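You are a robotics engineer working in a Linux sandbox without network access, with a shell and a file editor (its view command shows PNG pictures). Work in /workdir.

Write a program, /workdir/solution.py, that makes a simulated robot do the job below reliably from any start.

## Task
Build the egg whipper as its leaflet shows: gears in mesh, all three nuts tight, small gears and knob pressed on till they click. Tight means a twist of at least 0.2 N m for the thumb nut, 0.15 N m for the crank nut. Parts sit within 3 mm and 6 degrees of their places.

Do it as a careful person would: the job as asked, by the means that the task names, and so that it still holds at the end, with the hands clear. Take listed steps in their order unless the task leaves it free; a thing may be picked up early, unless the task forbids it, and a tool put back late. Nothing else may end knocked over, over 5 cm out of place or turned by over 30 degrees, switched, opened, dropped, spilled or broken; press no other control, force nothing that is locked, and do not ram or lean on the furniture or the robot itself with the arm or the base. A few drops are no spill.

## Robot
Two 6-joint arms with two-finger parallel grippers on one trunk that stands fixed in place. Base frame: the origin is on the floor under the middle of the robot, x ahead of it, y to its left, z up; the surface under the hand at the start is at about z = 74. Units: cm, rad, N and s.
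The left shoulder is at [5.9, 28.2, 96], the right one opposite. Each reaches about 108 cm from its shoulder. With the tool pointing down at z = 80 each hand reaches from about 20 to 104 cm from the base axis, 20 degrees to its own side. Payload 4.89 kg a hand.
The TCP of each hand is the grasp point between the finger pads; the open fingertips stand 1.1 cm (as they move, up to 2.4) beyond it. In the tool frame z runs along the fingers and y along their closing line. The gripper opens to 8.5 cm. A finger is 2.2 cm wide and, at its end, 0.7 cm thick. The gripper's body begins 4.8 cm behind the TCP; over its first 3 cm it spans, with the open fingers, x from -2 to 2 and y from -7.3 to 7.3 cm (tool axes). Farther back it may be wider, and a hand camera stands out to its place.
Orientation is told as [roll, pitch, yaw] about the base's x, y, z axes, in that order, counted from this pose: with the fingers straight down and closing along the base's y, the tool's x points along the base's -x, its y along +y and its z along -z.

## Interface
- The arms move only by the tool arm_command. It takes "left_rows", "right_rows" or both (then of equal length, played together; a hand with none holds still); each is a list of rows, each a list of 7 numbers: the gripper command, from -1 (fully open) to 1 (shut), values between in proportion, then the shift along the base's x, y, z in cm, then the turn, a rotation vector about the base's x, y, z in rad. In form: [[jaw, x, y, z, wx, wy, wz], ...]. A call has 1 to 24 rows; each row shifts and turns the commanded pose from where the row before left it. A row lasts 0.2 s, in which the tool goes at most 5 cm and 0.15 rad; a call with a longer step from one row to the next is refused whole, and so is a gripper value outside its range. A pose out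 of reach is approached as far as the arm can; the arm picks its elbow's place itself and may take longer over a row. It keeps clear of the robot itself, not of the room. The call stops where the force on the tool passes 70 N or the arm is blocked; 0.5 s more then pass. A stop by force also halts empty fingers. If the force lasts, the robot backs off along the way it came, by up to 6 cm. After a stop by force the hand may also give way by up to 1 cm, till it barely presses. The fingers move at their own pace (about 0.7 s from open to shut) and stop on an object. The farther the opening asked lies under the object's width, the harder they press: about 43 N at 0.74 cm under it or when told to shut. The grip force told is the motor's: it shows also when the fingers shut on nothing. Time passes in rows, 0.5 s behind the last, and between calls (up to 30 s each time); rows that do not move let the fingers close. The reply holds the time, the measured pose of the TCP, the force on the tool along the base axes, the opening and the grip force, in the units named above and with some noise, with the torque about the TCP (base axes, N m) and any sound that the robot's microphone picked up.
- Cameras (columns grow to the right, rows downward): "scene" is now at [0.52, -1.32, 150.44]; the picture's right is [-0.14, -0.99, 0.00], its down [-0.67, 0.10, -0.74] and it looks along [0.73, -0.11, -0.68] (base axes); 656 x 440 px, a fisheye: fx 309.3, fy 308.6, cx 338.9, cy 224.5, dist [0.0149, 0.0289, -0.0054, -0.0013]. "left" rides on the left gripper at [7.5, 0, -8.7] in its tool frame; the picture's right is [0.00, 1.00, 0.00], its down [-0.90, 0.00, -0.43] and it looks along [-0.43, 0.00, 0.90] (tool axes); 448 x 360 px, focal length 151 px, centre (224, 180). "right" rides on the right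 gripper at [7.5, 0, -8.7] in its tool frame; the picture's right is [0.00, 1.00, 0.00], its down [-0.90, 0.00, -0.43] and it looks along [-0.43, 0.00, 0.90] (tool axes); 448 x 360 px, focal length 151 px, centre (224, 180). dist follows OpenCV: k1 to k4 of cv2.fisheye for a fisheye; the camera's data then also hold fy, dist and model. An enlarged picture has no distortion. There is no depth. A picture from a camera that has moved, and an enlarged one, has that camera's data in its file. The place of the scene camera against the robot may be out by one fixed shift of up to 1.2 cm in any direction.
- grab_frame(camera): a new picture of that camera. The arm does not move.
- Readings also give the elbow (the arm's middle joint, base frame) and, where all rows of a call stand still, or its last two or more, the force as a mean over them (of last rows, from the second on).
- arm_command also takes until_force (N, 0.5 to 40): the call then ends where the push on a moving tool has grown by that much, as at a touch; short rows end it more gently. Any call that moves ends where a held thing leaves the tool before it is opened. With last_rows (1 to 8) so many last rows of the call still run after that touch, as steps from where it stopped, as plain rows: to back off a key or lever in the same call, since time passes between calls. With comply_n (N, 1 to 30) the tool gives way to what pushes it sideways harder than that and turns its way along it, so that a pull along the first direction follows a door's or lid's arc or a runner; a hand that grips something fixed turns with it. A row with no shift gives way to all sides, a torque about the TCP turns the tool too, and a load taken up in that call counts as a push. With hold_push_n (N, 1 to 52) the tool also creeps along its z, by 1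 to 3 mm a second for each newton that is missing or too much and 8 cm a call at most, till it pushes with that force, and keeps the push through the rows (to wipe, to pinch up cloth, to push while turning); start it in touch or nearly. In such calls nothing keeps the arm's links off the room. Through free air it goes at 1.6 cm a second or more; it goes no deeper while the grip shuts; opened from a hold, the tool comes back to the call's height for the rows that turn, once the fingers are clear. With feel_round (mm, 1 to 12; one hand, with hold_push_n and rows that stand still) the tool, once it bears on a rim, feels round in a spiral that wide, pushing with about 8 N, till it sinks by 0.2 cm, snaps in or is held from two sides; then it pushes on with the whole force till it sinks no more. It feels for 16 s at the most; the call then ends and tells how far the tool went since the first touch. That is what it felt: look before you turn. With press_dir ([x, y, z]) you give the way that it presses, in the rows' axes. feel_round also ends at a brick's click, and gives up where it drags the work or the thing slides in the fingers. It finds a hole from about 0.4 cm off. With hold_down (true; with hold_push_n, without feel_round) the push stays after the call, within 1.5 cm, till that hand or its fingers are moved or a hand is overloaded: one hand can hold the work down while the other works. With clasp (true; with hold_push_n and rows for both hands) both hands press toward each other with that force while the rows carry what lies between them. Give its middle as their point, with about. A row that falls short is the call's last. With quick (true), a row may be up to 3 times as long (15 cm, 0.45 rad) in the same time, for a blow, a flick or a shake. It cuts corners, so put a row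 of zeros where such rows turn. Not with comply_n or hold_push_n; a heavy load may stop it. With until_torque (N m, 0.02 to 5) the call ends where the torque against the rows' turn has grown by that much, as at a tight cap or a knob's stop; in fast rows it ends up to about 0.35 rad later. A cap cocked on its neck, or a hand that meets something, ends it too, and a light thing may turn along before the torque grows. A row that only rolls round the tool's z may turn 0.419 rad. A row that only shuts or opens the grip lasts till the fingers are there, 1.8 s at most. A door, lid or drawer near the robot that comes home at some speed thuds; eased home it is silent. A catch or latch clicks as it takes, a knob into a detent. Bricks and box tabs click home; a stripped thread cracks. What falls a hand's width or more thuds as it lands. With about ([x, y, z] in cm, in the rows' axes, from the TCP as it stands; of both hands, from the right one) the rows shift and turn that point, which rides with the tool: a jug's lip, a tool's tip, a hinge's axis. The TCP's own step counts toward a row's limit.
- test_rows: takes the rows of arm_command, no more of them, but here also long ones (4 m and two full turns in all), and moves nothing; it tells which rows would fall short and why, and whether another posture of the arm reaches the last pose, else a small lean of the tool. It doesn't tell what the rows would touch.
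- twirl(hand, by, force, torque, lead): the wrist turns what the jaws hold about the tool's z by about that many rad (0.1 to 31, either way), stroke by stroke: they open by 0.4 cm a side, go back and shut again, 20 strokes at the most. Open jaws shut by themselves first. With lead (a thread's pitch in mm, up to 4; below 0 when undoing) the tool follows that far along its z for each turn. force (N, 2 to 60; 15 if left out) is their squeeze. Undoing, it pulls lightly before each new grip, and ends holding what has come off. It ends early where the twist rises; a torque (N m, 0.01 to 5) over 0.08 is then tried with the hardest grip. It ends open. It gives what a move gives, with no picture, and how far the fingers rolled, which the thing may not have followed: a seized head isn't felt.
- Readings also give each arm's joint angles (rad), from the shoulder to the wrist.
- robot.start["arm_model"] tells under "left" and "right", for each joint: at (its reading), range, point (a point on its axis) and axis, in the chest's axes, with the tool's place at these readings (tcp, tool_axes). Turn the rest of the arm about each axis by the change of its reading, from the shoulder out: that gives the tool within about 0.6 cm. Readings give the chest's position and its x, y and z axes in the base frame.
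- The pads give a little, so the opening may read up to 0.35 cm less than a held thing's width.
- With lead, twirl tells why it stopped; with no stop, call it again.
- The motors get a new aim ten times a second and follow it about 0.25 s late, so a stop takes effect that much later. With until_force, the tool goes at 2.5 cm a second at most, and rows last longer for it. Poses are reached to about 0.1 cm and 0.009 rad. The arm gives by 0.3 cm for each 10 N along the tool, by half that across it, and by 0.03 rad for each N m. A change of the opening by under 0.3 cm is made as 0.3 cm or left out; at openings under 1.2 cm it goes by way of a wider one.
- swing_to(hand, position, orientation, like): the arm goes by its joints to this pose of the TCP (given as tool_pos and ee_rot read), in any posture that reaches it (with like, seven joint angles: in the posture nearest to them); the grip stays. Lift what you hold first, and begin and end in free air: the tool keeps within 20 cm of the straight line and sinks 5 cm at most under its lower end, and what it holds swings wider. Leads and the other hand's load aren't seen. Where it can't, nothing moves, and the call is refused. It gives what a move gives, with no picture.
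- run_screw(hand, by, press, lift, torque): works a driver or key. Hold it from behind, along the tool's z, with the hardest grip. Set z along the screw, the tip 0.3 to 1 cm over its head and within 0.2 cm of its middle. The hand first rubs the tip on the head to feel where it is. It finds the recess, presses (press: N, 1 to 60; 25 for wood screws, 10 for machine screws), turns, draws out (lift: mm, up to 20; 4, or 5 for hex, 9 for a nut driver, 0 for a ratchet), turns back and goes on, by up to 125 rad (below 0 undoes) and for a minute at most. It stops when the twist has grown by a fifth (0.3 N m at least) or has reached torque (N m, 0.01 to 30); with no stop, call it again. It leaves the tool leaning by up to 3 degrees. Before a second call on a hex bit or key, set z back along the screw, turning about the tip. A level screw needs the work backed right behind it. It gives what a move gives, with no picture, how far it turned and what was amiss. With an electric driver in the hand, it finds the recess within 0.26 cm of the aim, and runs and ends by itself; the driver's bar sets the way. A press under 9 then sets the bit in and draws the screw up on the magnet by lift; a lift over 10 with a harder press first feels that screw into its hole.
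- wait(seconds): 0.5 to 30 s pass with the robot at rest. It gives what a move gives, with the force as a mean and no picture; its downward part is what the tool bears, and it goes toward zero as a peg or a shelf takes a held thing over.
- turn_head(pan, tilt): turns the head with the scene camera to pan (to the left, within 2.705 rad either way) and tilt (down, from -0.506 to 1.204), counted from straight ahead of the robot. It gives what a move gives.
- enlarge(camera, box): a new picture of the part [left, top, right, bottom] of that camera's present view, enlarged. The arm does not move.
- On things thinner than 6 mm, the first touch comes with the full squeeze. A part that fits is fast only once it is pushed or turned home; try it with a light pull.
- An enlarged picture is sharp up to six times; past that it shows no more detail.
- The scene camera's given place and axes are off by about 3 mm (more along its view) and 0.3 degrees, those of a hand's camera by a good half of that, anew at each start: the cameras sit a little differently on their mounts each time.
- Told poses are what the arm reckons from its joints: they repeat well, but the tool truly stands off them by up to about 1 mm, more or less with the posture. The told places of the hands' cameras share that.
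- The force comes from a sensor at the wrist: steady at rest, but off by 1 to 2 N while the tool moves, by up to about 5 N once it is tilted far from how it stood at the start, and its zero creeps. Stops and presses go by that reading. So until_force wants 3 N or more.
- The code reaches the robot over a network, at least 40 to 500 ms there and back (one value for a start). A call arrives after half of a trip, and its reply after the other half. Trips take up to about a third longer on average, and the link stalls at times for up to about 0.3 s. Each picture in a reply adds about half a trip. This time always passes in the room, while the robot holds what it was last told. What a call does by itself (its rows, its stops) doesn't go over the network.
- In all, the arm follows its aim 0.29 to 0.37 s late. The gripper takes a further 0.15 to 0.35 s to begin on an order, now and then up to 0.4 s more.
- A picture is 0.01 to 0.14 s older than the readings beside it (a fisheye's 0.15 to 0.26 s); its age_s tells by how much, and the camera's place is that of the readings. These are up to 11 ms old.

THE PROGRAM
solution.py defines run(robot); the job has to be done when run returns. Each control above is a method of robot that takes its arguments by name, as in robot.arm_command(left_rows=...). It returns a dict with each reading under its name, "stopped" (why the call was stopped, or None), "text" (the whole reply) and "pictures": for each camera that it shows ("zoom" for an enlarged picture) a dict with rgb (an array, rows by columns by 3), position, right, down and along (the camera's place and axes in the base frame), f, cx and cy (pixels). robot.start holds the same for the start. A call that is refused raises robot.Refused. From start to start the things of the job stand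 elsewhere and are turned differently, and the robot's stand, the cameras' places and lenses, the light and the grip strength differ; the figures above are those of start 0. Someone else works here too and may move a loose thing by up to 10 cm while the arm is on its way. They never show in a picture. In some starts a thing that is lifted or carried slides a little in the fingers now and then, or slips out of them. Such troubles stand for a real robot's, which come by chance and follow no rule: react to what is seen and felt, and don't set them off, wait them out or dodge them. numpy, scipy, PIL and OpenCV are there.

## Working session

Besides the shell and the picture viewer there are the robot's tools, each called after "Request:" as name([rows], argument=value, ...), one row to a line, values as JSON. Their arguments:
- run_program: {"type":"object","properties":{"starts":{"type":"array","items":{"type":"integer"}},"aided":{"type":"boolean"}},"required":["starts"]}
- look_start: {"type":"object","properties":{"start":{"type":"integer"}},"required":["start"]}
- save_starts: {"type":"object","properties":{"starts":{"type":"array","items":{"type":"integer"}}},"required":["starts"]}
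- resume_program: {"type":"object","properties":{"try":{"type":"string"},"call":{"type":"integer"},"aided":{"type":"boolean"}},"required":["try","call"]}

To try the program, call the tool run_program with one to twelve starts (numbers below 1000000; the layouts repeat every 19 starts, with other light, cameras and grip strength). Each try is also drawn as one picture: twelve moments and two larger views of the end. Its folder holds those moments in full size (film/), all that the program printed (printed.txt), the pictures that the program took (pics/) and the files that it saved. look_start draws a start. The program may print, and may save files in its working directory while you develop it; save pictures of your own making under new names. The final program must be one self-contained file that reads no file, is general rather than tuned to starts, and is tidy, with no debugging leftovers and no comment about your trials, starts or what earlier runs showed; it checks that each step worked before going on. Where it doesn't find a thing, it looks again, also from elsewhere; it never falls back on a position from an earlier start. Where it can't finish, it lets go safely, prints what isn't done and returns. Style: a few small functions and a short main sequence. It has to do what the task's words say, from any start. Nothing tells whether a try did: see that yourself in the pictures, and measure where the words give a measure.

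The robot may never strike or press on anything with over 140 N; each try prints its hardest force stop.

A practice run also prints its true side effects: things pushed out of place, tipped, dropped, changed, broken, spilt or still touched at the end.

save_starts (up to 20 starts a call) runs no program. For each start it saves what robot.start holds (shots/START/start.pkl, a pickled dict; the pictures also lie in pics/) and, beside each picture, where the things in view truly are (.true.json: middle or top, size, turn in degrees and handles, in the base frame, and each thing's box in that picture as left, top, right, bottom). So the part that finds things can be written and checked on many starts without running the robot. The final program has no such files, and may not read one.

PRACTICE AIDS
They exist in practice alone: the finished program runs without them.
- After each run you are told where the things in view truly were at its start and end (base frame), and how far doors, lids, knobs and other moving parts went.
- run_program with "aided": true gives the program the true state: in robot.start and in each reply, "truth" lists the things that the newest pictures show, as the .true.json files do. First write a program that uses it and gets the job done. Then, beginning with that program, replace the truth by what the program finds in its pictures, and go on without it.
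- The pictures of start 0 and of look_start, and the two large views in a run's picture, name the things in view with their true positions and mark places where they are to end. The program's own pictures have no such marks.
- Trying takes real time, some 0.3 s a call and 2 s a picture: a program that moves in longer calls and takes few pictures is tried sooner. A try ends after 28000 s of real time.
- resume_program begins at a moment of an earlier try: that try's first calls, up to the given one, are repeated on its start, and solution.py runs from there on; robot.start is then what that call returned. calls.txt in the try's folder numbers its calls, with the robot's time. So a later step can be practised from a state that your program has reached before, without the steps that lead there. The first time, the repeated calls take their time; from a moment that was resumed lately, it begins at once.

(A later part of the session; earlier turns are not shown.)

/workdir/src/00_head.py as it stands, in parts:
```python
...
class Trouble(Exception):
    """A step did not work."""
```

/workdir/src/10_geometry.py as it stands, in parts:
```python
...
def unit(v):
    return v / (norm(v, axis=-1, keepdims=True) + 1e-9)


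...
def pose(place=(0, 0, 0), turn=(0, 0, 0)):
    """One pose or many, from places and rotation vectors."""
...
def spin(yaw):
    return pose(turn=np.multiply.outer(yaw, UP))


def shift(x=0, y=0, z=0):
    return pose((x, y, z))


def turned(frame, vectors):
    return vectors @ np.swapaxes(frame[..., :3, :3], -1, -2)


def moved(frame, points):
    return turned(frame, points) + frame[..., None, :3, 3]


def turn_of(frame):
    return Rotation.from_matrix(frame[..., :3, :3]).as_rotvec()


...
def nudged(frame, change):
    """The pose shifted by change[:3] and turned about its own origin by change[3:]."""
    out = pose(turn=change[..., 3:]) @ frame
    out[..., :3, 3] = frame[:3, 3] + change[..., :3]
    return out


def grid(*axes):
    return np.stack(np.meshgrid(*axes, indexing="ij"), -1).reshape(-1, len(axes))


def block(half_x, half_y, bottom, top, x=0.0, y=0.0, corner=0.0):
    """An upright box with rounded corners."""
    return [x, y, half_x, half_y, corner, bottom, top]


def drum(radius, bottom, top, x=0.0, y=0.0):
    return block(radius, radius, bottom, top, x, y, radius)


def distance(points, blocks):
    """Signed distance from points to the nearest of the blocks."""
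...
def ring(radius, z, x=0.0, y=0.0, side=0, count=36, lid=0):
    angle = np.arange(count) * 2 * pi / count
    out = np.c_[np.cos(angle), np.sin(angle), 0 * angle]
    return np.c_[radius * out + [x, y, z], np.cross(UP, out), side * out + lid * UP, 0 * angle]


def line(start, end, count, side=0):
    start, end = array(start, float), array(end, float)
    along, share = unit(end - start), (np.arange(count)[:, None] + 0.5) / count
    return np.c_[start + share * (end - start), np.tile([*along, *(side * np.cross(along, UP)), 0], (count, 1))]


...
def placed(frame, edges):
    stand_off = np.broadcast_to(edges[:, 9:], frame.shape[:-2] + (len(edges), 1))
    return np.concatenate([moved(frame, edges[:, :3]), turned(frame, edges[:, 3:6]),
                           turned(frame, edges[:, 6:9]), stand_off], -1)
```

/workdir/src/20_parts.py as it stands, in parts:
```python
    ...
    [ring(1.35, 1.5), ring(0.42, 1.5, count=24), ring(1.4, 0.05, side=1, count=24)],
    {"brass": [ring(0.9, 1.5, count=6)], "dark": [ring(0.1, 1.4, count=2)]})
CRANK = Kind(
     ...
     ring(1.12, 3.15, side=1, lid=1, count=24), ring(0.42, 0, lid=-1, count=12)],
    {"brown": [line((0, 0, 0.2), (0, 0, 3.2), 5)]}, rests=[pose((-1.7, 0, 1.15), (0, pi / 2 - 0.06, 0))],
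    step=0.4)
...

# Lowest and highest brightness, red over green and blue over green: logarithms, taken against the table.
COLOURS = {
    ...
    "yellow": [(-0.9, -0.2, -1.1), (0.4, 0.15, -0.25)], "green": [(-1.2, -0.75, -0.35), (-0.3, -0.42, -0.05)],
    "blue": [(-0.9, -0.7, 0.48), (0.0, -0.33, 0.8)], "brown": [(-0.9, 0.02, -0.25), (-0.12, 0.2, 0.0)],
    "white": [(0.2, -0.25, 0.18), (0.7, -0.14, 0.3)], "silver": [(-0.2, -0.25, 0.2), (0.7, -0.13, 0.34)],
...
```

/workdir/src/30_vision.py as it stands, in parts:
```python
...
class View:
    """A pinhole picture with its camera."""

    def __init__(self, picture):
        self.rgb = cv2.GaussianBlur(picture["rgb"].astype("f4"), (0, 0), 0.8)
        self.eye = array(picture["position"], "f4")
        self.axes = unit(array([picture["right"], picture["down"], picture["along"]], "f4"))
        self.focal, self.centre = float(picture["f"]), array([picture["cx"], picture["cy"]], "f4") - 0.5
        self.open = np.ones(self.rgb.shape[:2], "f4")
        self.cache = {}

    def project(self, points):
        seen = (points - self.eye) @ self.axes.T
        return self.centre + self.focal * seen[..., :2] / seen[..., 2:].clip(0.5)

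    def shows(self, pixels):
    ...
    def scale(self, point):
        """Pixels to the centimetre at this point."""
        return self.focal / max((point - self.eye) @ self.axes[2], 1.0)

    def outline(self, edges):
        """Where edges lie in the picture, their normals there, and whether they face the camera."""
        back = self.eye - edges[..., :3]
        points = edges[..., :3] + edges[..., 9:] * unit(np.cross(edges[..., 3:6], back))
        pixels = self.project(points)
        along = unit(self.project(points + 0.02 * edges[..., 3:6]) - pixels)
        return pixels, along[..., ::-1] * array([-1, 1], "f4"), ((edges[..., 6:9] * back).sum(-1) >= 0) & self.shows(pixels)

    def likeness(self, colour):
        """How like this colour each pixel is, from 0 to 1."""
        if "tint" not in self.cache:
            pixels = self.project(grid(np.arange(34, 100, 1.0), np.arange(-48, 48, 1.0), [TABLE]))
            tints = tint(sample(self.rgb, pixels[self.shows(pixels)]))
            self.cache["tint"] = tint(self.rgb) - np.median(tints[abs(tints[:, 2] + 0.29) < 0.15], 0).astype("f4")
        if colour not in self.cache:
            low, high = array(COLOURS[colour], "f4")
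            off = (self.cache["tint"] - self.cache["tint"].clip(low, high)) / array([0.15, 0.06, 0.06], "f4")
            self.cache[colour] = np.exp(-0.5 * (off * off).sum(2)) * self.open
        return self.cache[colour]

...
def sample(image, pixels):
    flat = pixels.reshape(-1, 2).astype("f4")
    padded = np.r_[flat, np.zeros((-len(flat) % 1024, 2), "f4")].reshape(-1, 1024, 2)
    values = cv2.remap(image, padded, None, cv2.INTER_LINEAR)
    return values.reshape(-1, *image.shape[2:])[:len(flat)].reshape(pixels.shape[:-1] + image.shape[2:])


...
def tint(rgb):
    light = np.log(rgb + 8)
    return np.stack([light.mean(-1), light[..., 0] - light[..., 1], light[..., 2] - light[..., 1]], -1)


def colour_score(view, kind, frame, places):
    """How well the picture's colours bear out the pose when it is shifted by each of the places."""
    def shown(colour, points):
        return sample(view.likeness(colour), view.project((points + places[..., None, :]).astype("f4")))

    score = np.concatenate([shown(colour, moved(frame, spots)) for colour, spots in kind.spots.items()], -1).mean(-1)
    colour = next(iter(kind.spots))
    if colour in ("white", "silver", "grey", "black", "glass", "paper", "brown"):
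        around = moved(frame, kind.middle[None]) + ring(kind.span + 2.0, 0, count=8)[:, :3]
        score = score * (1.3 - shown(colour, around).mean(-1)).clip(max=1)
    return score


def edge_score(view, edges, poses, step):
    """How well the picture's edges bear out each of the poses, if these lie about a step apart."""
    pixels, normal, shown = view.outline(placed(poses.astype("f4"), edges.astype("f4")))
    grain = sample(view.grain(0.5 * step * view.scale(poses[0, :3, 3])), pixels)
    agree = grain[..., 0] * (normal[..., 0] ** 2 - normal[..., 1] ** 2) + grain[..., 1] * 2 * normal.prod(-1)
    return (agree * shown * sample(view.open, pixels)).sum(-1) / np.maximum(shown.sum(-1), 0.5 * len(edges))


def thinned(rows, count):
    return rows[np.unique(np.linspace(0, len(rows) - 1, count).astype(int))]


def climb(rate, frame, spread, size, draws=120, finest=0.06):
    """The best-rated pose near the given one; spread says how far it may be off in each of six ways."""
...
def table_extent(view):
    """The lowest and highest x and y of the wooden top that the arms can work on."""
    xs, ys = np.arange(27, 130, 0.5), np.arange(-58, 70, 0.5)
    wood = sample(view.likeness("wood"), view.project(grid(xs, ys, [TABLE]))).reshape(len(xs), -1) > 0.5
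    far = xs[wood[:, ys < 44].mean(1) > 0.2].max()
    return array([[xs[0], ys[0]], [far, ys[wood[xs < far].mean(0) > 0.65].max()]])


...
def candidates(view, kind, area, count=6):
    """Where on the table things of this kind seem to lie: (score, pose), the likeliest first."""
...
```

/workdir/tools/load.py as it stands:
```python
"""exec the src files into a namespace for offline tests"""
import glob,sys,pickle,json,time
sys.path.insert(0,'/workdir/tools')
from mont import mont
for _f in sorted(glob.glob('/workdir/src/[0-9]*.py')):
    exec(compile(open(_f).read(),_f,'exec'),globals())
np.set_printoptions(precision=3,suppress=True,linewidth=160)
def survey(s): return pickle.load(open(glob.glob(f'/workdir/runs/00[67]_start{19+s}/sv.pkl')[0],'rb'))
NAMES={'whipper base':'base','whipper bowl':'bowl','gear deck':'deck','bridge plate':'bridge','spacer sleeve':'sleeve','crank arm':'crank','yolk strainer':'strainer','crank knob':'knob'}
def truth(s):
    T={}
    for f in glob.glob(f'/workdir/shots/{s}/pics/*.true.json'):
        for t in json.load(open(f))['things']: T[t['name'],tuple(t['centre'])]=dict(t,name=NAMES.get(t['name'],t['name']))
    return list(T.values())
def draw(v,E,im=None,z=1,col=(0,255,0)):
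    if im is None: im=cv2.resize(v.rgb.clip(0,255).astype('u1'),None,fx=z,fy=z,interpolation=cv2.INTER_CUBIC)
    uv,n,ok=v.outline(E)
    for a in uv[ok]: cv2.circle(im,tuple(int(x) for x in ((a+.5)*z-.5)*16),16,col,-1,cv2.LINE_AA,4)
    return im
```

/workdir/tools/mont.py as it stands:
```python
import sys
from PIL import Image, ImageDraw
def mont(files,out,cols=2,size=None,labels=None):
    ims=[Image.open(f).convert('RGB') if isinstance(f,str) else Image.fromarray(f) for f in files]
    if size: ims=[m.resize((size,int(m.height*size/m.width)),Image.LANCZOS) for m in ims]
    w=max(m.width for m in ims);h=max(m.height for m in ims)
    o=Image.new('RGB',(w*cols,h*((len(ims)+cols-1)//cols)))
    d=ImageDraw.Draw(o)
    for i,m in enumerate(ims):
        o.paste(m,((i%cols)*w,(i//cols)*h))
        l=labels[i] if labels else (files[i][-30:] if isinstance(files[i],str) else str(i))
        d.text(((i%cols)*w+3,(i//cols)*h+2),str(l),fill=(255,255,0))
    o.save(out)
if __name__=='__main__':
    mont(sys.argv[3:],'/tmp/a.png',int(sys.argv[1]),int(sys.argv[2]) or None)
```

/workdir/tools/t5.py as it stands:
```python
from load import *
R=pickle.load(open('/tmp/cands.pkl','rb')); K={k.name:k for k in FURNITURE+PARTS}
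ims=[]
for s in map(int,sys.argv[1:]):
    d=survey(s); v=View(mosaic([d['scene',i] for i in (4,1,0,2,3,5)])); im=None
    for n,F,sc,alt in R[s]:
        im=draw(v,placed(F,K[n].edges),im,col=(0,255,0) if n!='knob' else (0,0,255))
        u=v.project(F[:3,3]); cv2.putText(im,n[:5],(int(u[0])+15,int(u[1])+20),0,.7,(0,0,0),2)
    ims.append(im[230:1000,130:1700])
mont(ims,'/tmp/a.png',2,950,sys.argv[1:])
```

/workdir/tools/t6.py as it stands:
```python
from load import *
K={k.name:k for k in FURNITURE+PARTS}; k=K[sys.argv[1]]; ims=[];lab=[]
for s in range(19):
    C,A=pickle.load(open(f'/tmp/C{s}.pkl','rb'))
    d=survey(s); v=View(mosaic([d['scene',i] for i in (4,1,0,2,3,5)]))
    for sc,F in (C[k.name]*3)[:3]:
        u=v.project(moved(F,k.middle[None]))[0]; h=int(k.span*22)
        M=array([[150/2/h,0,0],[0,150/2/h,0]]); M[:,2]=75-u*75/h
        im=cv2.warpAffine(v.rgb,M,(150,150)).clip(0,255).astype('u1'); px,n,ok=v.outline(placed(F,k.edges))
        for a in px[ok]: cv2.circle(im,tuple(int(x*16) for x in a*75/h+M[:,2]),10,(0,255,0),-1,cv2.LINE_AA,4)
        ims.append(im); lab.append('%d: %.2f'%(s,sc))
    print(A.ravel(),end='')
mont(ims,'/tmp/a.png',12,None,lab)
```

View /tmp/a.png

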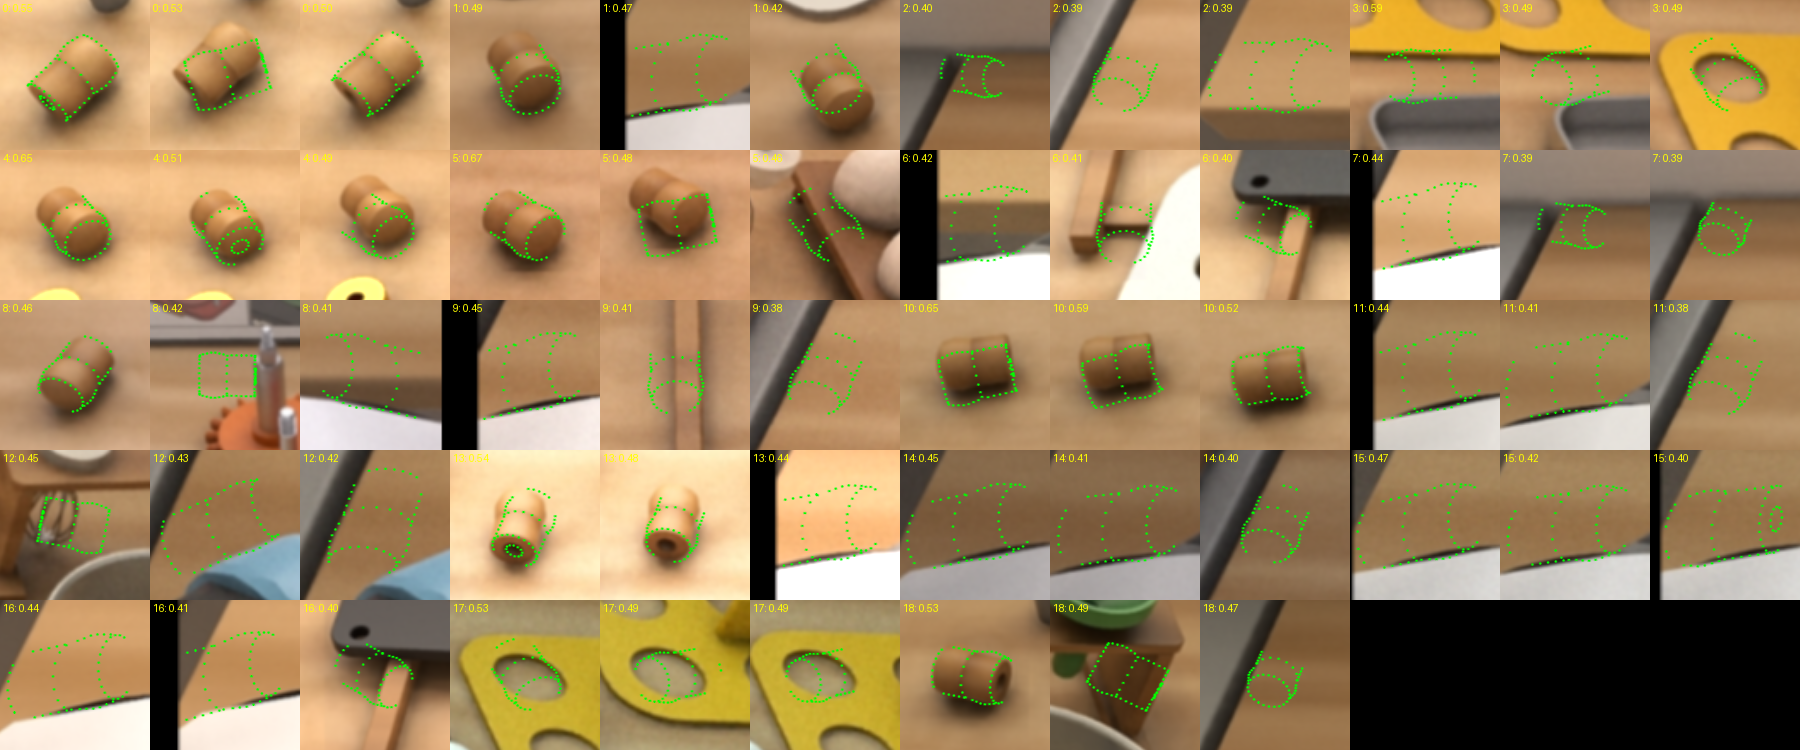

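```bash
cd /workdir && python3 - <<'EOF'
s=open('src/30_vision.py').read()
a=s.index('        if "tint" not in self.cache:'); b=s.index('        if colour not in self.cache:')
s=s[:a]+'''        if "tint" not in self.cache:
            self.cache["tint"] = against_table(self)
'''+s[b:]
s=s.replace('''def colour_score(''','''def against_table(view):
    """Each pixel's tint less that of the bare table around it."""
    tints = tint(view.rgb)
    small = cv2.resize(tints, None, fx=1 / 8, fy=1 / 8, interpolation=cv2.INTER_AREA)
    table = np.median(small[norm(small[..., 1:] - WOOD, axis=2) < 0.13], 0) if small.size else 0
    bare = ((abs(small - table) < (0.7, 0.1, 0.12)).all(2) * 1.0)[..., None]
    blur = 0.4 * view.focal / (view.eye[2] - TABLE)
    near = cv2.GaussianBlur(np.dstack([bare * small, bare]), (0, 0), blur)
    ground = (near[..., :3] + 0.01 * table) / (near[..., 3:] + 0.01)
    return tints - cv2.resize(ground.astype("f4"), tints.shape[1::-1])


def colour_score(''')
s=s.replace(" if small.size else 0","")
a=s.index('    score = np.concatenate([shown('); b=s.index('def edge_score')
s=s[:a]+'''    (colour, spots), *others = kind.spots.items()
    around = moved(frame, kind.middle[None]) + ring(kind.span + 2.0, 0, count=8)[:, :3]
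    score = shown(colour, moved(frame, spots)).mean(-1)
    if colour not in ("wood", "brass"):
        score = score * (1.3 - shown(colour, around).mean(-1)).clip(max=1)
    for colour, spots in others:
        score = score * (0.5 + 0.5 * shown(colour, moved(frame, spots)).mean(-1))
    return score


'''+s[b:]
s=s.replace("far = xs[wood[:, ys < 44].mean(1) > 0.2].max()","far = xs[np.argmax((wood[:, ys < 44].mean(1) < 0.2) & (xs > 98) | (xs == xs[-1]))]")
open('src/30_vision.py','w').write(s)
s=open('src/20_parts.py').read()
s=s.replace('''# Lowest and highest''','''WOOD = (0.22, -0.29)
# Lowest and highest''')
s=s.replace('''    {"brown": [line((0, 0, 0.2), (0, 0, 3.2), 5)]}, rests''','''    {"brown": [line((0, 0, 0.2), (0, 0, 3.2), 5)], "bare": [placed(pose((1, 0, 1.7), (0, pi / 2, 0)), ring(3.3, 0, count=8))]},
    rests''')
s=s.replace('''    "brass": [''','''    "bare": [(-0.15, -0.04, -0.05), (0.2, 0.04, 0.06)],
    "brass": [''').replace('"brown": [(-0.9, 0.02, -0.25), (-0.12, 0.2, 0.0)]','"brown": [(-0.9, 0.04, -0.3), (-0.15, 0.22, -0.04)]')
open('src/20_parts.py','w').write(s)
EOF
cd tools && export OMP_NUM_THREADS=1 OPENBLAS_NUM_THREADS=1 && time python3 t4.py && python3 t6.py knob
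```

```text
base        75/0  91/0  80/0  74/0  85/0  81/0  68/0  75/0  65/0  67/0  66/0  88/0  78/0  49/0  67/0  63/0  67/0  71/0  87/0 
deck        84/26 99/25 99/24 99/28 99/26 99/23 99/22 99/21 99/22 98/23 99/23 99/24 99/34 99/24 99/25 99/20 97/23 99/19 90/24
bridge      96/31 95/35 96/35 98/35 99/35 95/35 93/36 99/34 95/38 97/33 93/33 93/34 99/33 94/35 95/33 88/31 96/33 95/34 98/40
large gear  50/0  50/17 44/0  48/0  49/17 46/16 45/0  49/16 28/14 48/0  47/0  50/14 45/13 23/22 38/13 44/16 49/14 48/0  49/0 
small gear  81/79 80/71 77/71 83/81 84/63 78/78 79/41 79/75 76/68 81/59 75/57 75/64 82/53 79/77 81/79 83/58 81/75 76/57 86/59
small gear  79/18 71/18 71/17 81/16 63/17 78/16 41/16 75/18 68/0  59/17 57/18 64/18 53/17 77/0  79/17 58/17 75/18 57/17 59/16
funnel      84/52 87/55!67/0  77/0  69/0 !65/0  63/0  85/0  92/0  93/0  75/0 !68/29 94/52 90/60 69/0  68/0  73/52 83/0 !70/0 
bowl        97/36 99/34 96/35 99/30 95/35 99/38 92/30 77/35 93/35 99/40 99/37 99/38 99/39 85/30 99/31 99/32 99/35 97/33 99/40
beater      90/87 90/80 91/51 94/92 92/88 90/88 90/86 90/84 90/52 89/88 89/87 90/90 95/55 86/77 78/53 91/86 87/83 89/80 96/91
beater      87/54 80/54!51/49 92/54 88/51 88/49 86/51 84/53!52/51 88/53 87/50 90/55!55/51 77/53!53/50 86/51 83/52 80/51 91/56
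egg tray   ?61/32?62/29?34/30?67/31?62/29?32/27?61/0 ?61/31?35/25?62/33?62/29?60/30?40/30?63/32?59/33?59/29?60/28?58/30?59/31
leaflet    ?80/43?98/58?99/53?86/51?94/61?41/37?72/46?99/59?80/46?80/54?87/56?94/62?99/54?61/35?84/51?73/52?99/58?71/52?91/53
strainer    75/15 99/0  99/0  99/56!27/21?54/24 99/0  99/0  99/0  99/0  77/0  99/0  98/0  99/0 !17/12 99/0  99/0  99/52 53/14
crank       89/51 80/53 77/55 77/57 66/57 71/46!41/36 87/44 99/62 53/40 83/55 85/54 88/55 87/56 70/47!42/39 81/57!40/38 70/59
thumb nut   99/97 79/72 92/49 99/47 95/87 99/90 99/103 99/99 96/84 96/79 94/89 99/92 99/47 81/52 97/90 99/99 94/81 99/73 99/81
thumb nut   97/49 72/51?49/49?47/46 87/49 90/49 99/47 99/47 84/49 79/49 89/51 92/55 89/47 52/48 90/51 99/45 81/59 73/49 81/48
sleeve      99/76 98/98 63/53 94/92 94/86 78/75 64/61 89/70 92/80 97/83 86/80 99/87 90/78 75/59 97/96 92/82 93/81 93/86 90/88
sleeve      76/37 98/36 53/35 92/41 86/40 75/41 61/35 70/36 80/35 83/38 80/39 87/35 78/34 59/33 96/34 82/35 81/36 86/38 88/42
crank nut  ?93/35?99/31 99/35 99/37?99/28 96/34?98/32?99/28?99/27?97/30?97/29?36/31?99/27?99/26?93/29?99/28?99/27?98/33?99/27
rack       ?63/27?48/26?62/31?43/26?37/29?33/32?27/26?52/28?61/28?53/28?59/26?40/27?43/26?39/30?28/26?26/25?58/26?50/25?26/26
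knob       ?57/0 ?53/0 ?50/36?45/34?60/0 ?70/44?56/41?57/34?57/0 ?45/41?65/0 ?61/0 ?44/31?44/33?52/50?52/39?57/33?58/32?60/0 
[ 27. -58. 105.  54.][ 27.  -58.  108.5  55. ][ 27.  -58.  114.5  54. ][ 27.  -58.  104.5  64.5][ 27.  -58.  104.5  58.5][ 27.  -58.  109.   45.5][ 27.  -58.  116.   56.5][ 27.  -58.  103.5  54. ][ 27.  -58.  114.5  59. ][ 27.  -58.  103.5  54. ][ 27. -58. 107.  54.][ 27.  -58.  102.5  54. ][ 27.  -58.  104.   49.5][ 27.  -58.  129.5  56. ][ 27.  -58.  109.5  53.5][ 27.  -58.  108.5  53.5][ 27. -58. 109.  54.][ 27.  -58.  108.5  60. ][ 27.  -58.  104.5  49. ]
real	3m23.774s
user	6m25.602s
sys	0m4.080s
```

View /tmp/a.png

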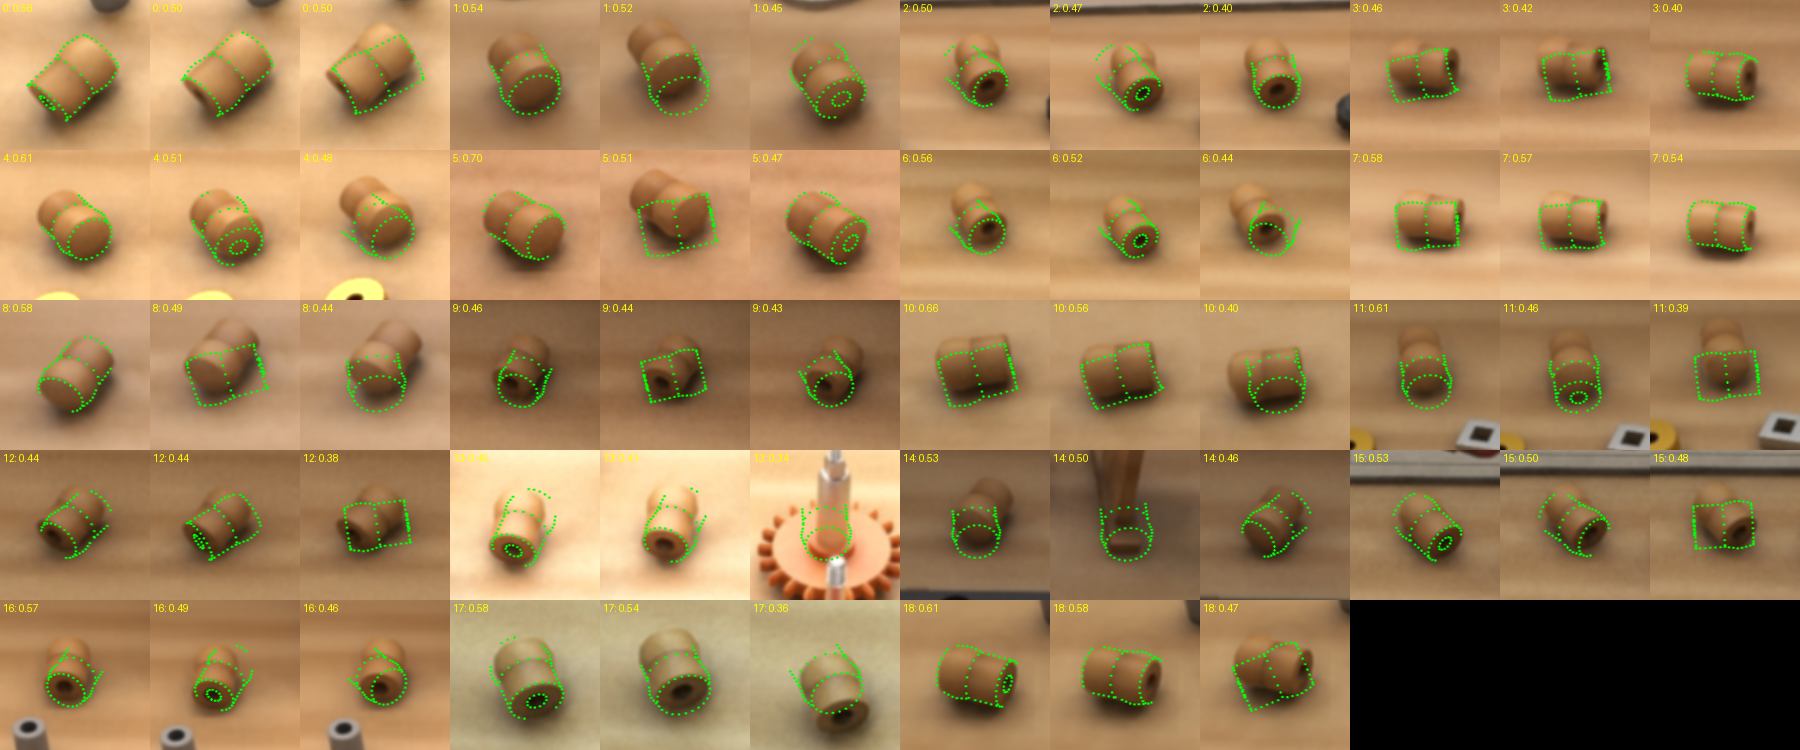

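```bash
cd /workdir
cat >> src/30_vision.py <<'EOF'


def in_sight(eyes, points, bodies):
    """Whether the points can be seen from the eyes past the bodies, which are (blocks, pose) pairs."""
    back = eyes[..., None, :] - points
    share = np.r_[np.arange(0.25, 6, 0.25), np.arange(6, 16, 0.5)][:, None] / norm(back, axis=-1)[..., None, None]
    rays = points[..., None, :] + back[..., None, :] * share.clip(max=0.8)
    free = np.ones(back.shape[:-1], bool)
    for blocks, frame in bodies:
        local = moved(inv(frame), rays.reshape(frame.shape[:-2] + (-1, 3))).reshape(rays.shape)
        free &= distance(local, blocks).min(-1) > -0.04
    return free


def nearest_edges(view, pixels, normal, window):
    """For each pixel, how far along its normal the likeliest edge lies, and that edge's strength."""
    offsets = np.arange(-2 * window - 1.5, 2 * window + 1.6, 0.5)
    across = pixels[:, None] + offsets[:, None] * normal[:, None]
    profile = sum(sample(view.rgb, across + k * normal[:, None, ::-1] * [1, -1]) for k in (-1.2, 0, 1.2)) / 3
    slope, offsets = norm(profile[:, 2:] - profile[:, :-2], axis=2), offsets[2:-2]
    before, peak, after = slope[:, :-2], slope[:, 1:-1], slope[:, 2:]
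    merit = ((peak >= before) & (peak > after) & (peak > 2.5)) * np.sqrt(peak) * np.exp(-0.5 * (offsets / window) ** 2)
    best = np.arange(len(pixels)), merit.argmax(1)
    between = 0.25 * (before - after)[best] / np.minimum(before - 2 * peak + after, -1e-6)[best]
    return offsets[best[1]] + between.clip(-0.5, 0.5), peak[best] * (merit[best] > 0)


def fit(views, edges, where, spread, window=0.12):
    """Fit the numbers x so that edges[i] at the pose where(x, views[i]) lie on the edges in that view.

    Returns x and the share of the edges that the pictures bear out.
    """
    x, spread = np.zeros(len(spread)), np.maximum(spread, 1e-5)
    for shrink in (1, 0.7, 0.5, 0.35, 0.25, 0.2, 0.2):
        slopes, gaps, weights, widths = [], [], [], []
        for view, rows in zip(views, edges):
            frames = array([where(x + change, view) for change in np.r_[[0 * x], 1e-3 * np.eye(len(x))]])
            pixels, normal, shown = view.outline(placed(frames, rows))
            pixels, normal = pixels[:, shown[0]], normal[0, shown[0]]
            if len(normal):
                width = max(1.5, shrink * window * view.scale(moved(frames[0], rows[shown[0], :3]).mean(0)))
                gap, strength = nearest_edges(view, pixels[0], normal, width)
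                slopes += list(((pixels[1:] - pixels[0]) * normal).sum(-1).T / 1e-3)
                gaps, weights, widths = [*gaps, *gap], [*weights, *(strength / 12).clip(max=1)], widths + [width] * len(gap)
        if len(gaps) < 12:
            return x, 0.0
        slopes, gaps, weights, widths, step = array(slopes), array(gaps), array(weights), array(widths), 0 * x
        for _ in range(6):
            trust = 0.3 * weights / (1 + ((gaps - slopes @ step) / (0.5 * widths)) ** 2) ** 2 / (widths / 1.5) ** 2
            step = np.linalg.solve(slopes.T @ (slopes * trust[:, None]) + np.diag(spread ** -2),
                                   slopes.T @ (trust * gaps) - x / spread ** 2)
        x = x + step
    return x, np.mean((abs(gaps - slopes @ step) < widths) & (weights > 0))


def visible(view, edges, frame, bodies):
    """Those of a thing's edges that neither the bodies nor the gripper hide in this view."""
    rows = placed(frame, edges)
    points = rows[:, :3] + 1.1 * rows[:, 9:] * unit(np.cross(rows[:, 3:6], view.eye - rows[:, :3]))
    return edges[in_sight(view.eye, points, bodies + view.gripper)]


def refine(views, kind, frame, spread, bodies, edges=None):
    """A thing's exact pose, from one that is off by about the spread, and how well the views bear it out."""
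    edges, spread = kind.edges if edges is None else edges, array(spread, float)
    if not kind.period:
        spread[5] *= frame[2, 2] < 0.9

    def seen():
        return [visible(view, edges, frame, bodies + [(kind.blocks, frame)]) for view in views]

    rows = seen()
    if spread[:3].max() > 0.12 and all(len(some) for some in rows):
        _, frame = climb(lambda poses, step: sum(edge_score(view, thinned(some, 150), poses, step)
                                                 for view, some in zip(views, rows)), frame, spread, kind.span, 200, 0.03)
        rows = seen()
    change, support = fit(views, rows, lambda x, view: nudged(frame, x), spread)
    return nudged(frame, change), support
EOF
python3 - <<'EOF'
s=open('/workdir/src/30_vision.py').read()
s=s.replace('''    """A pinhole picture with its camera."""

    def __init__(self, picture):
        self.rgb = cv2.GaussianBlur(picture["rgb"].astype("f4"), (0, 0), 0.8)
        self.eye = array(picture["position"], "f4")
        self.axes = unit(array([picture["right"], picture["down"], picture["along"]], "f4"))
''','''    """A pinhole picture with its camera; for a hand's camera also the tool's pose and the camera's true seat."""

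    def __init__(self, picture, tool=shift(), mount=shift(), gripper=()):
        self.rgb = cv2.GaussianBlur(picture["rgb"].astype("f4"), (0, 0), 0.8)
        self.tool, self.gripper = tool, [(gripper, tool)] if gripper else []
        correction = tool @ mount @ inv(tool)
        self.eye = moved(correction, array([picture["position"]]))[0].astype("f4")
        self.axes = unit(turned(correction, array([picture["right"], picture["down"], picture["along"]]))).astype("f4")
''')
open('/workdir/src/30_vision.py','w').write(s)
EOF
cat > src/40_arm.py <<'EOF'
# ---------------------------------------------------------------- the arms

DOWN = pose(turn=(0, pi, 0))
CAMERA = array([7.5, 0.0, -8.7])
CAMERA_AXES = array([[0, 1, 0], [-0.9018, 0, -0.4322], [-0.4322, 0, 0.9018]])
WIDE_OPEN = 8.5


def fingertip(opening):
    """How far the fingertips stand beyond the TCP."""
    return np.interp(opening, [0, 1.2, 2.5, 4.2, 6.4, 8.5], [2.39, 2.43, 2.40, 2.22, 1.78, 1.08])


def finger_blocks(opening):
    tip, half = fingertip(opening), opening / 2
    links = min(4.0, 7.3 - half) / 2
    return [one for side in (-1, 1) for one in (
        block(1.1, 0.42, tip - 3.7, tip, y=side * (half + 0.42)),
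        block(1.6, 1.1, tip - 5.8, tip - 3.4, y=side * (half + 1.4)),
        block(2.0, links, tip - 8.0, tip - 5.6, y=side * (half + links)))]


def balls(blocks):
    """Balls that fill the blocks: rows of x, y, z, radius."""
    rows = []
    for x, y, half_x, half_y, corner, bottom, top in blocks:
        halves = array([half_x, half_y, (top - bottom) / 2])
        radius = min(halves.min(), 4.0) if corner == 0 else min(max(halves.min(), corner / 3), 4.0)
        inner = (halves - radius).clip(0)
        centres = grid(*(np.linspace(-h, h, int(np.ceil(1.3 * h / max(radius, 0.5))) + 1) for h in inner))
        rows.append(np.c_[centres + [x, y, (top + bottom) / 2], np.full(len(centres), radius)])
    return np.vstack(rows)


def gripper_balls(opening):
    return balls(finger_blocks(opening) + [
        block(2.0, 6.0 + 0.16 * opening, -10, -5.6), drum(3.9, -26, -8),
        block(3.0, 1.4, -11.5, -8.0, x=6.3), block(1.6, 2.0, -12, -8.2, x=-4.1)])


class Arm:
    """One arm with its gripper and camera."""

    def __init__(self, robot, side):
        self.robot, self.side, self.sign = robot, side, 1 if side == "left" else -1
        self.shoulder = array([6.0, 42.0 * self.sign, 96.0])
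        self.rest = shift(38, 53 * self.sign, 112) @ DOWN
        self.mount, self.jaw = None, -1.0
        self.load, self.hold = None, None    # the thing in the fingers, and its pose in the tool's frame
        self.read(robot.start)
        self.aim = self.tool

    def read(self, reply):
        self.tool = pose(reply[self.side + "_tool_pos"],
                         Rotation.from_euler("xyz", reply[self.side + "_ee_rot"]).as_rotvec()) @ DOWN
        self.opening, self.force = reply[self.side + "_opening"], array(reply[self.side + "_contact_force"])
        self.moment = array(reply[self.side + "_moment"])
        return reply

    def wrist(self, tools):
        """The wrist's middle, the axis across the arm's plane, and the axis of the fifth joint."""
        middle = tools[..., :3, 3] - 24.2 * tools[..., :3, 2]
        out = (middle - self.shoulder)[..., :2]
        swing = np.arctan2(out[..., 1], out[..., 0]) + self.sign * np.arcsin(13.6 / norm(out, axis=-1).clip(14))
        across = spin(swing)[..., :3, 1]
        return middle, across, np.cross(tools[..., :3, 2], across)

    def roll(self, tools):
        """The last joint's angle."""
        fifth = self.wrist(tools)[2]
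        return np.arctan2((tools[..., :3, 1] * fifth).sum(-1), -(tools[..., :3, 0] * fifth).sum(-1))

    def reaches(self, tools):
        middle, across, fifth = self.wrist(tools)
        stretch = norm(middle - 10 * unit(fifth) + 13.6 * self.sign * across - self.shoulder, axis=-1)
        return (stretch < 80.7) & (stretch > 24) & (norm(fifth, axis=-1) > 0.4) & (abs(self.roll(tools)) < 2.9)

    def body(self, tools, opening):
        """Balls that stand for the gripper and the wrist: their centres and their radii."""
        hand = gripper_balls(opening)
        middle, across, fifth = self.wrist(tools)
        joints = [middle - back * unit(fifth) + aside * self.sign * across
                  for back, aside in ((-2, 0), (4, 0), (10, 0), (10, 7), (10, 14))]
        return np.concatenate([moved(tools, hand[:, :3]), np.stack(joints, -2)], -2), np.r_[hand[:, 3], [5.0] * 5]

    def between(self, start, end, step=4.0, turn=0.13):
        """Poses that lead to the end pose on a straight line, the last joint keeping within its range."""
        rolls = self.roll(array([start, end]))
        count = int(1 + max(norm((end - start)[:3, 3]) / step,
                            (abs(rolls[1] - rolls[0]) + 1.2 * norm((end - start)[:3, 2])) / turn))
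        share = np.arange(1, count + 1) / count
        poses = start + share[:, None, None] * (end - start)
        z = poses[:, :3, 2] = unit(poses[:, :3, 2])
        back, roll = -unit(self.wrist(poses)[2]), (rolls[0] + share * (rolls[1] - rolls[0]))[:, None]
        poses[:, :3, 0] = np.cos(roll) * back + np.sin(roll) * np.cross(z, back)
        poses[:, :3, 1] = np.cross(z, poses[:, :3, 0])
        return poses

    def follow(self, poses, **options):
        """Play the poses, one a row. Returns the reply; only a stop that the options ask for is no trouble."""
        for first in range(0, len(poses), 24):
            path = np.r_[[self.aim], poses[first:first + 24]]
            rows = np.c_[np.full(len(path) - 1, self.jaw), np.diff(path[:, :3, 3], axis=0), turn_of(path[1:] @ inv(path[:-1]))]
            reply = self.read(self.robot.arm_command(**{self.side + "_rows": rows.tolist()}, **options))
            self.aim = self.tool if reply["stopped"] or "hold_push_n" in options or "comply_n" in options else path[-1]
            if reply["stopped"]:
                if not options:
                    raise Trouble(f"the {self.side} arm stopped: {reply['stopped']}")
                break
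        return reply

    def move(self, goal, step=4.0, **options):
        return self.follow(self.between(self.aim, goal, step), **options)

    def lift(self, height, step=2.0, **options):
        return self.move(shift(z=height) @ self.aim, step, **options)

    def open_to(self, opening):
        self.jaw = float(np.clip(1 - 2 * opening / WIDE_OPEN, -1, 1))
        return self.follow([self.aim])

    def look(self, point, radius):
        """An enlarged picture of what lies within the radius of the point."""
        seen = CAMERA_AXES @ (moved(inv(self.tool), point[None])[0] - CAMERA)
        middle = (array([224, 180]) + 151.3 * seen[:2] / max(seen[2], 1)).clip(20, [428, 340])
        half = max(30, 160 * radius / max(seen[2], 1)) * array([1.24, 1])
        box = np.r_[middle - half, middle + half].clip(0, [448, 360, 448, 360])
        picture = self.robot.enlarge(camera=self.side, box=[int(edge) for edge in box])["pictures"]["zoom"]
        return View(picture, self.tool, shift() if self.mount is None else self.mount, finger_blocks(self.opening))
EOF
cat > tools/t7.py <<'EOF'
from load import *
class R: start=pickle.load(open('../shots/0/start.pkl','rb'))
a=Arm(R,'left'); print(a.tool,a.roll(a.tool),a.reaches(a.tool),len(gripper_balls(3)))
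P=a.between(a.tool,shift(60,0,90)@spin(2.0)@pose(turn=(0,.3,0))@DOWN); print(len(P),P[-1]-shift(60,0,90)@spin(2.0)@pose(turn=(0,.3,0))@DOWN,a.roll(P))
d=pickle.load(open('../runs/004_start0/sv.pkl','rb'))
K={'deck':DECK,'bridge':BRIDGE,'sleeve':SLEEVE,'nut':THUMB_NUT,'knob':KNOB,'cnut':CRANK_NUT,'crank':CRANK,'base':BASE,'sgear':SMALL_GEAR,'bowl':BOWL,'lgear':LARGE_GEAR,'beater':BEATER,'strainer':STRAINER,'funnel':FUNNEL}
C=pickle.load(open('/tmp/cands.pkl','rb'))[0]
ims=[]
for n,k in K.items():
    c=np.load('calR.npy' if n in('sgear','bowl','lgear','beater','strainer','funnel') else 'calL.npy')
    M=shift(*(CAMERA+c[:3]))@pose(turn=c[3:])@shift(*-CAMERA)
    vs=[]
    for i in range(4):
        p=d[n,i]; T=shift(*p['p']); T[:3,:3]=p['R']; vs.append(View(p,T,M,finger_blocks(8.5)))
    F=min([F for nm,F,sc,_ in C if nm==k.name],key=lambda F:norm(F[:2,3]-vs[0].eye[:2]))
    t=time.time()
    c=candidates(vs[0],k,F[:2,3]+array([[-3,-3],[3,3]]),3); t1=time.time()-t
    F,sup=refine(vs[:2],k,c[0][1],[.2,.2,.2+8*k.lean,k.lean+.01,k.lean+.01,.05],[]); t2=time.time()-t-t1
    F4,sup4=refine(vs,k,F,[.1,.1,.1,k.lean+.01,k.lean+.01,.05],[])
    print('%-8s'%n,np.round([x[0] for x in c],2),F[:3,3],'sup %.2f %.2f'%(sup,sup4),(F4-F)[:3,3],F4[:2,2],'t %.1f %.1f'%(t1,t2))
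    for v in vs[:2]: ims.append(draw(v,placed(F,visible(v,k.edges,F,[(k.blocks,F)]))))
mont(ims,'/tmp/a.png',6,310)
EOF
cd tools && python3 t7.py
```

```text
[[ -1.     0.     0.    69.48]
 [  0.     1.     0.    28.35]
 [ -0.     0.    -1.   103.84]
 [  0.     0.     0.     1.  ]] -0.0007875830452064024 True 67
22 [[-0.  0. -0.  0.]
 [ 0.  0.  0.  0.]
 [-0.  0.  0.  0.]
 [ 0.  0.  0.  0.]] [-0.11  -0.22  -0.329 -0.439 -0.548 -0.658 -0.767 -0.877 -0.986 -1.096 -1.205 -1.315 -1.424 -1.534 -1.643 -1.753 -1.862 -1.972 -2.081 -2.191 -2.3   -2.41 ]
deck     [0.96 0.23 0.17] [47.949 19.433 74.931] sup 1.00 0.98 [ 0.021  0.01  -0.023] [-0.049  0.089] t 0.2 0.2
bridge   [0.92 0.36 0.15] [68.175 17.991 75.351] sup 0.99 0.99 [ 0.013  0.014 -0.006] [-0.002  0.001] t 0.2 0.1
sleeve   [0.46] [45.001 29.955 74.019] sup 0.89 0.92 [-0.013 -0.004 -0.01 ] [0.002 0.001] t 0.0 0.1
nut      [1.06 0.27 0.26] [42.253 40.794 74.004] sup 0.94 0.90 [-0.001 -0.004 -0.02 ] [-0.001 -0.001] t 0.1 0.1
knob     [0.55 0.46 0.38] [53.995 35.917 75.237] sup 0.78 0.72 [ 0.03   0.004 -0.045] [ 0.837 -0.545] t 0.2 0.1
cnut     [0.94 0.19 0.11] [89.078 22.634 74.054] sup 0.83 0.79 [ 0.006 -0.01  -0.025] [-0.016 -0.005] t 0.1 0.1
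crank    [1.04 0.26] [69.944  3.294 74.057] sup 0.94 0.88 [ 0.004 -0.006 -0.052] [ 0.006 -0.   ] t 0.1 0.1
base     [0.8  0.43] [49.808 -4.829 74.043] sup 0.86 0.89 [ 0.019  0.018 -0.008] [-0.002  0.   ] t 0.2 0.1
sgear    [0.98 0.14 0.13] [ 38.417 -26.913  74.026] sup 0.70 0.69 [ 0.001 -0.006 -0.01 ] [-0.01   0.006] t 0.1 0.1
bowl     [0.75 0.16 0.15] [ 57.434 -26.995  74.141] sup 0.74 0.78 [ 0.064  0.012 -0.047] [0.006 0.004] t 0.1 0.1
lgear    [0.6  0.17 0.17] [ 71.498 -10.137  74.222] sup 0.82 0.79 [ 0.028 -0.002 -0.164] [ 0.001 -0.   ] t 0.1 0.1
beater   [0.92 0.49] [ 64.015 -39.645  73.985] sup 0.92 0.85 [ 0.026 -0.041 -0.034] [ 0.005 -0.002] t 0.1 0.1
strainer [1.14 0.24 0.16] [ 82.784 -34.345  74.079] sup 0.97 0.98 [ 0.016 -0.004 -0.043] [0.008 0.   ] t 0.1 0.1
funnel   [0.85 0.33 0.31] [ 95.633 -29.372  74.045] sup 0.94 0.84 [-0.019  0.007  0.011] [0.009 0.003] t 0.1 0.1
```

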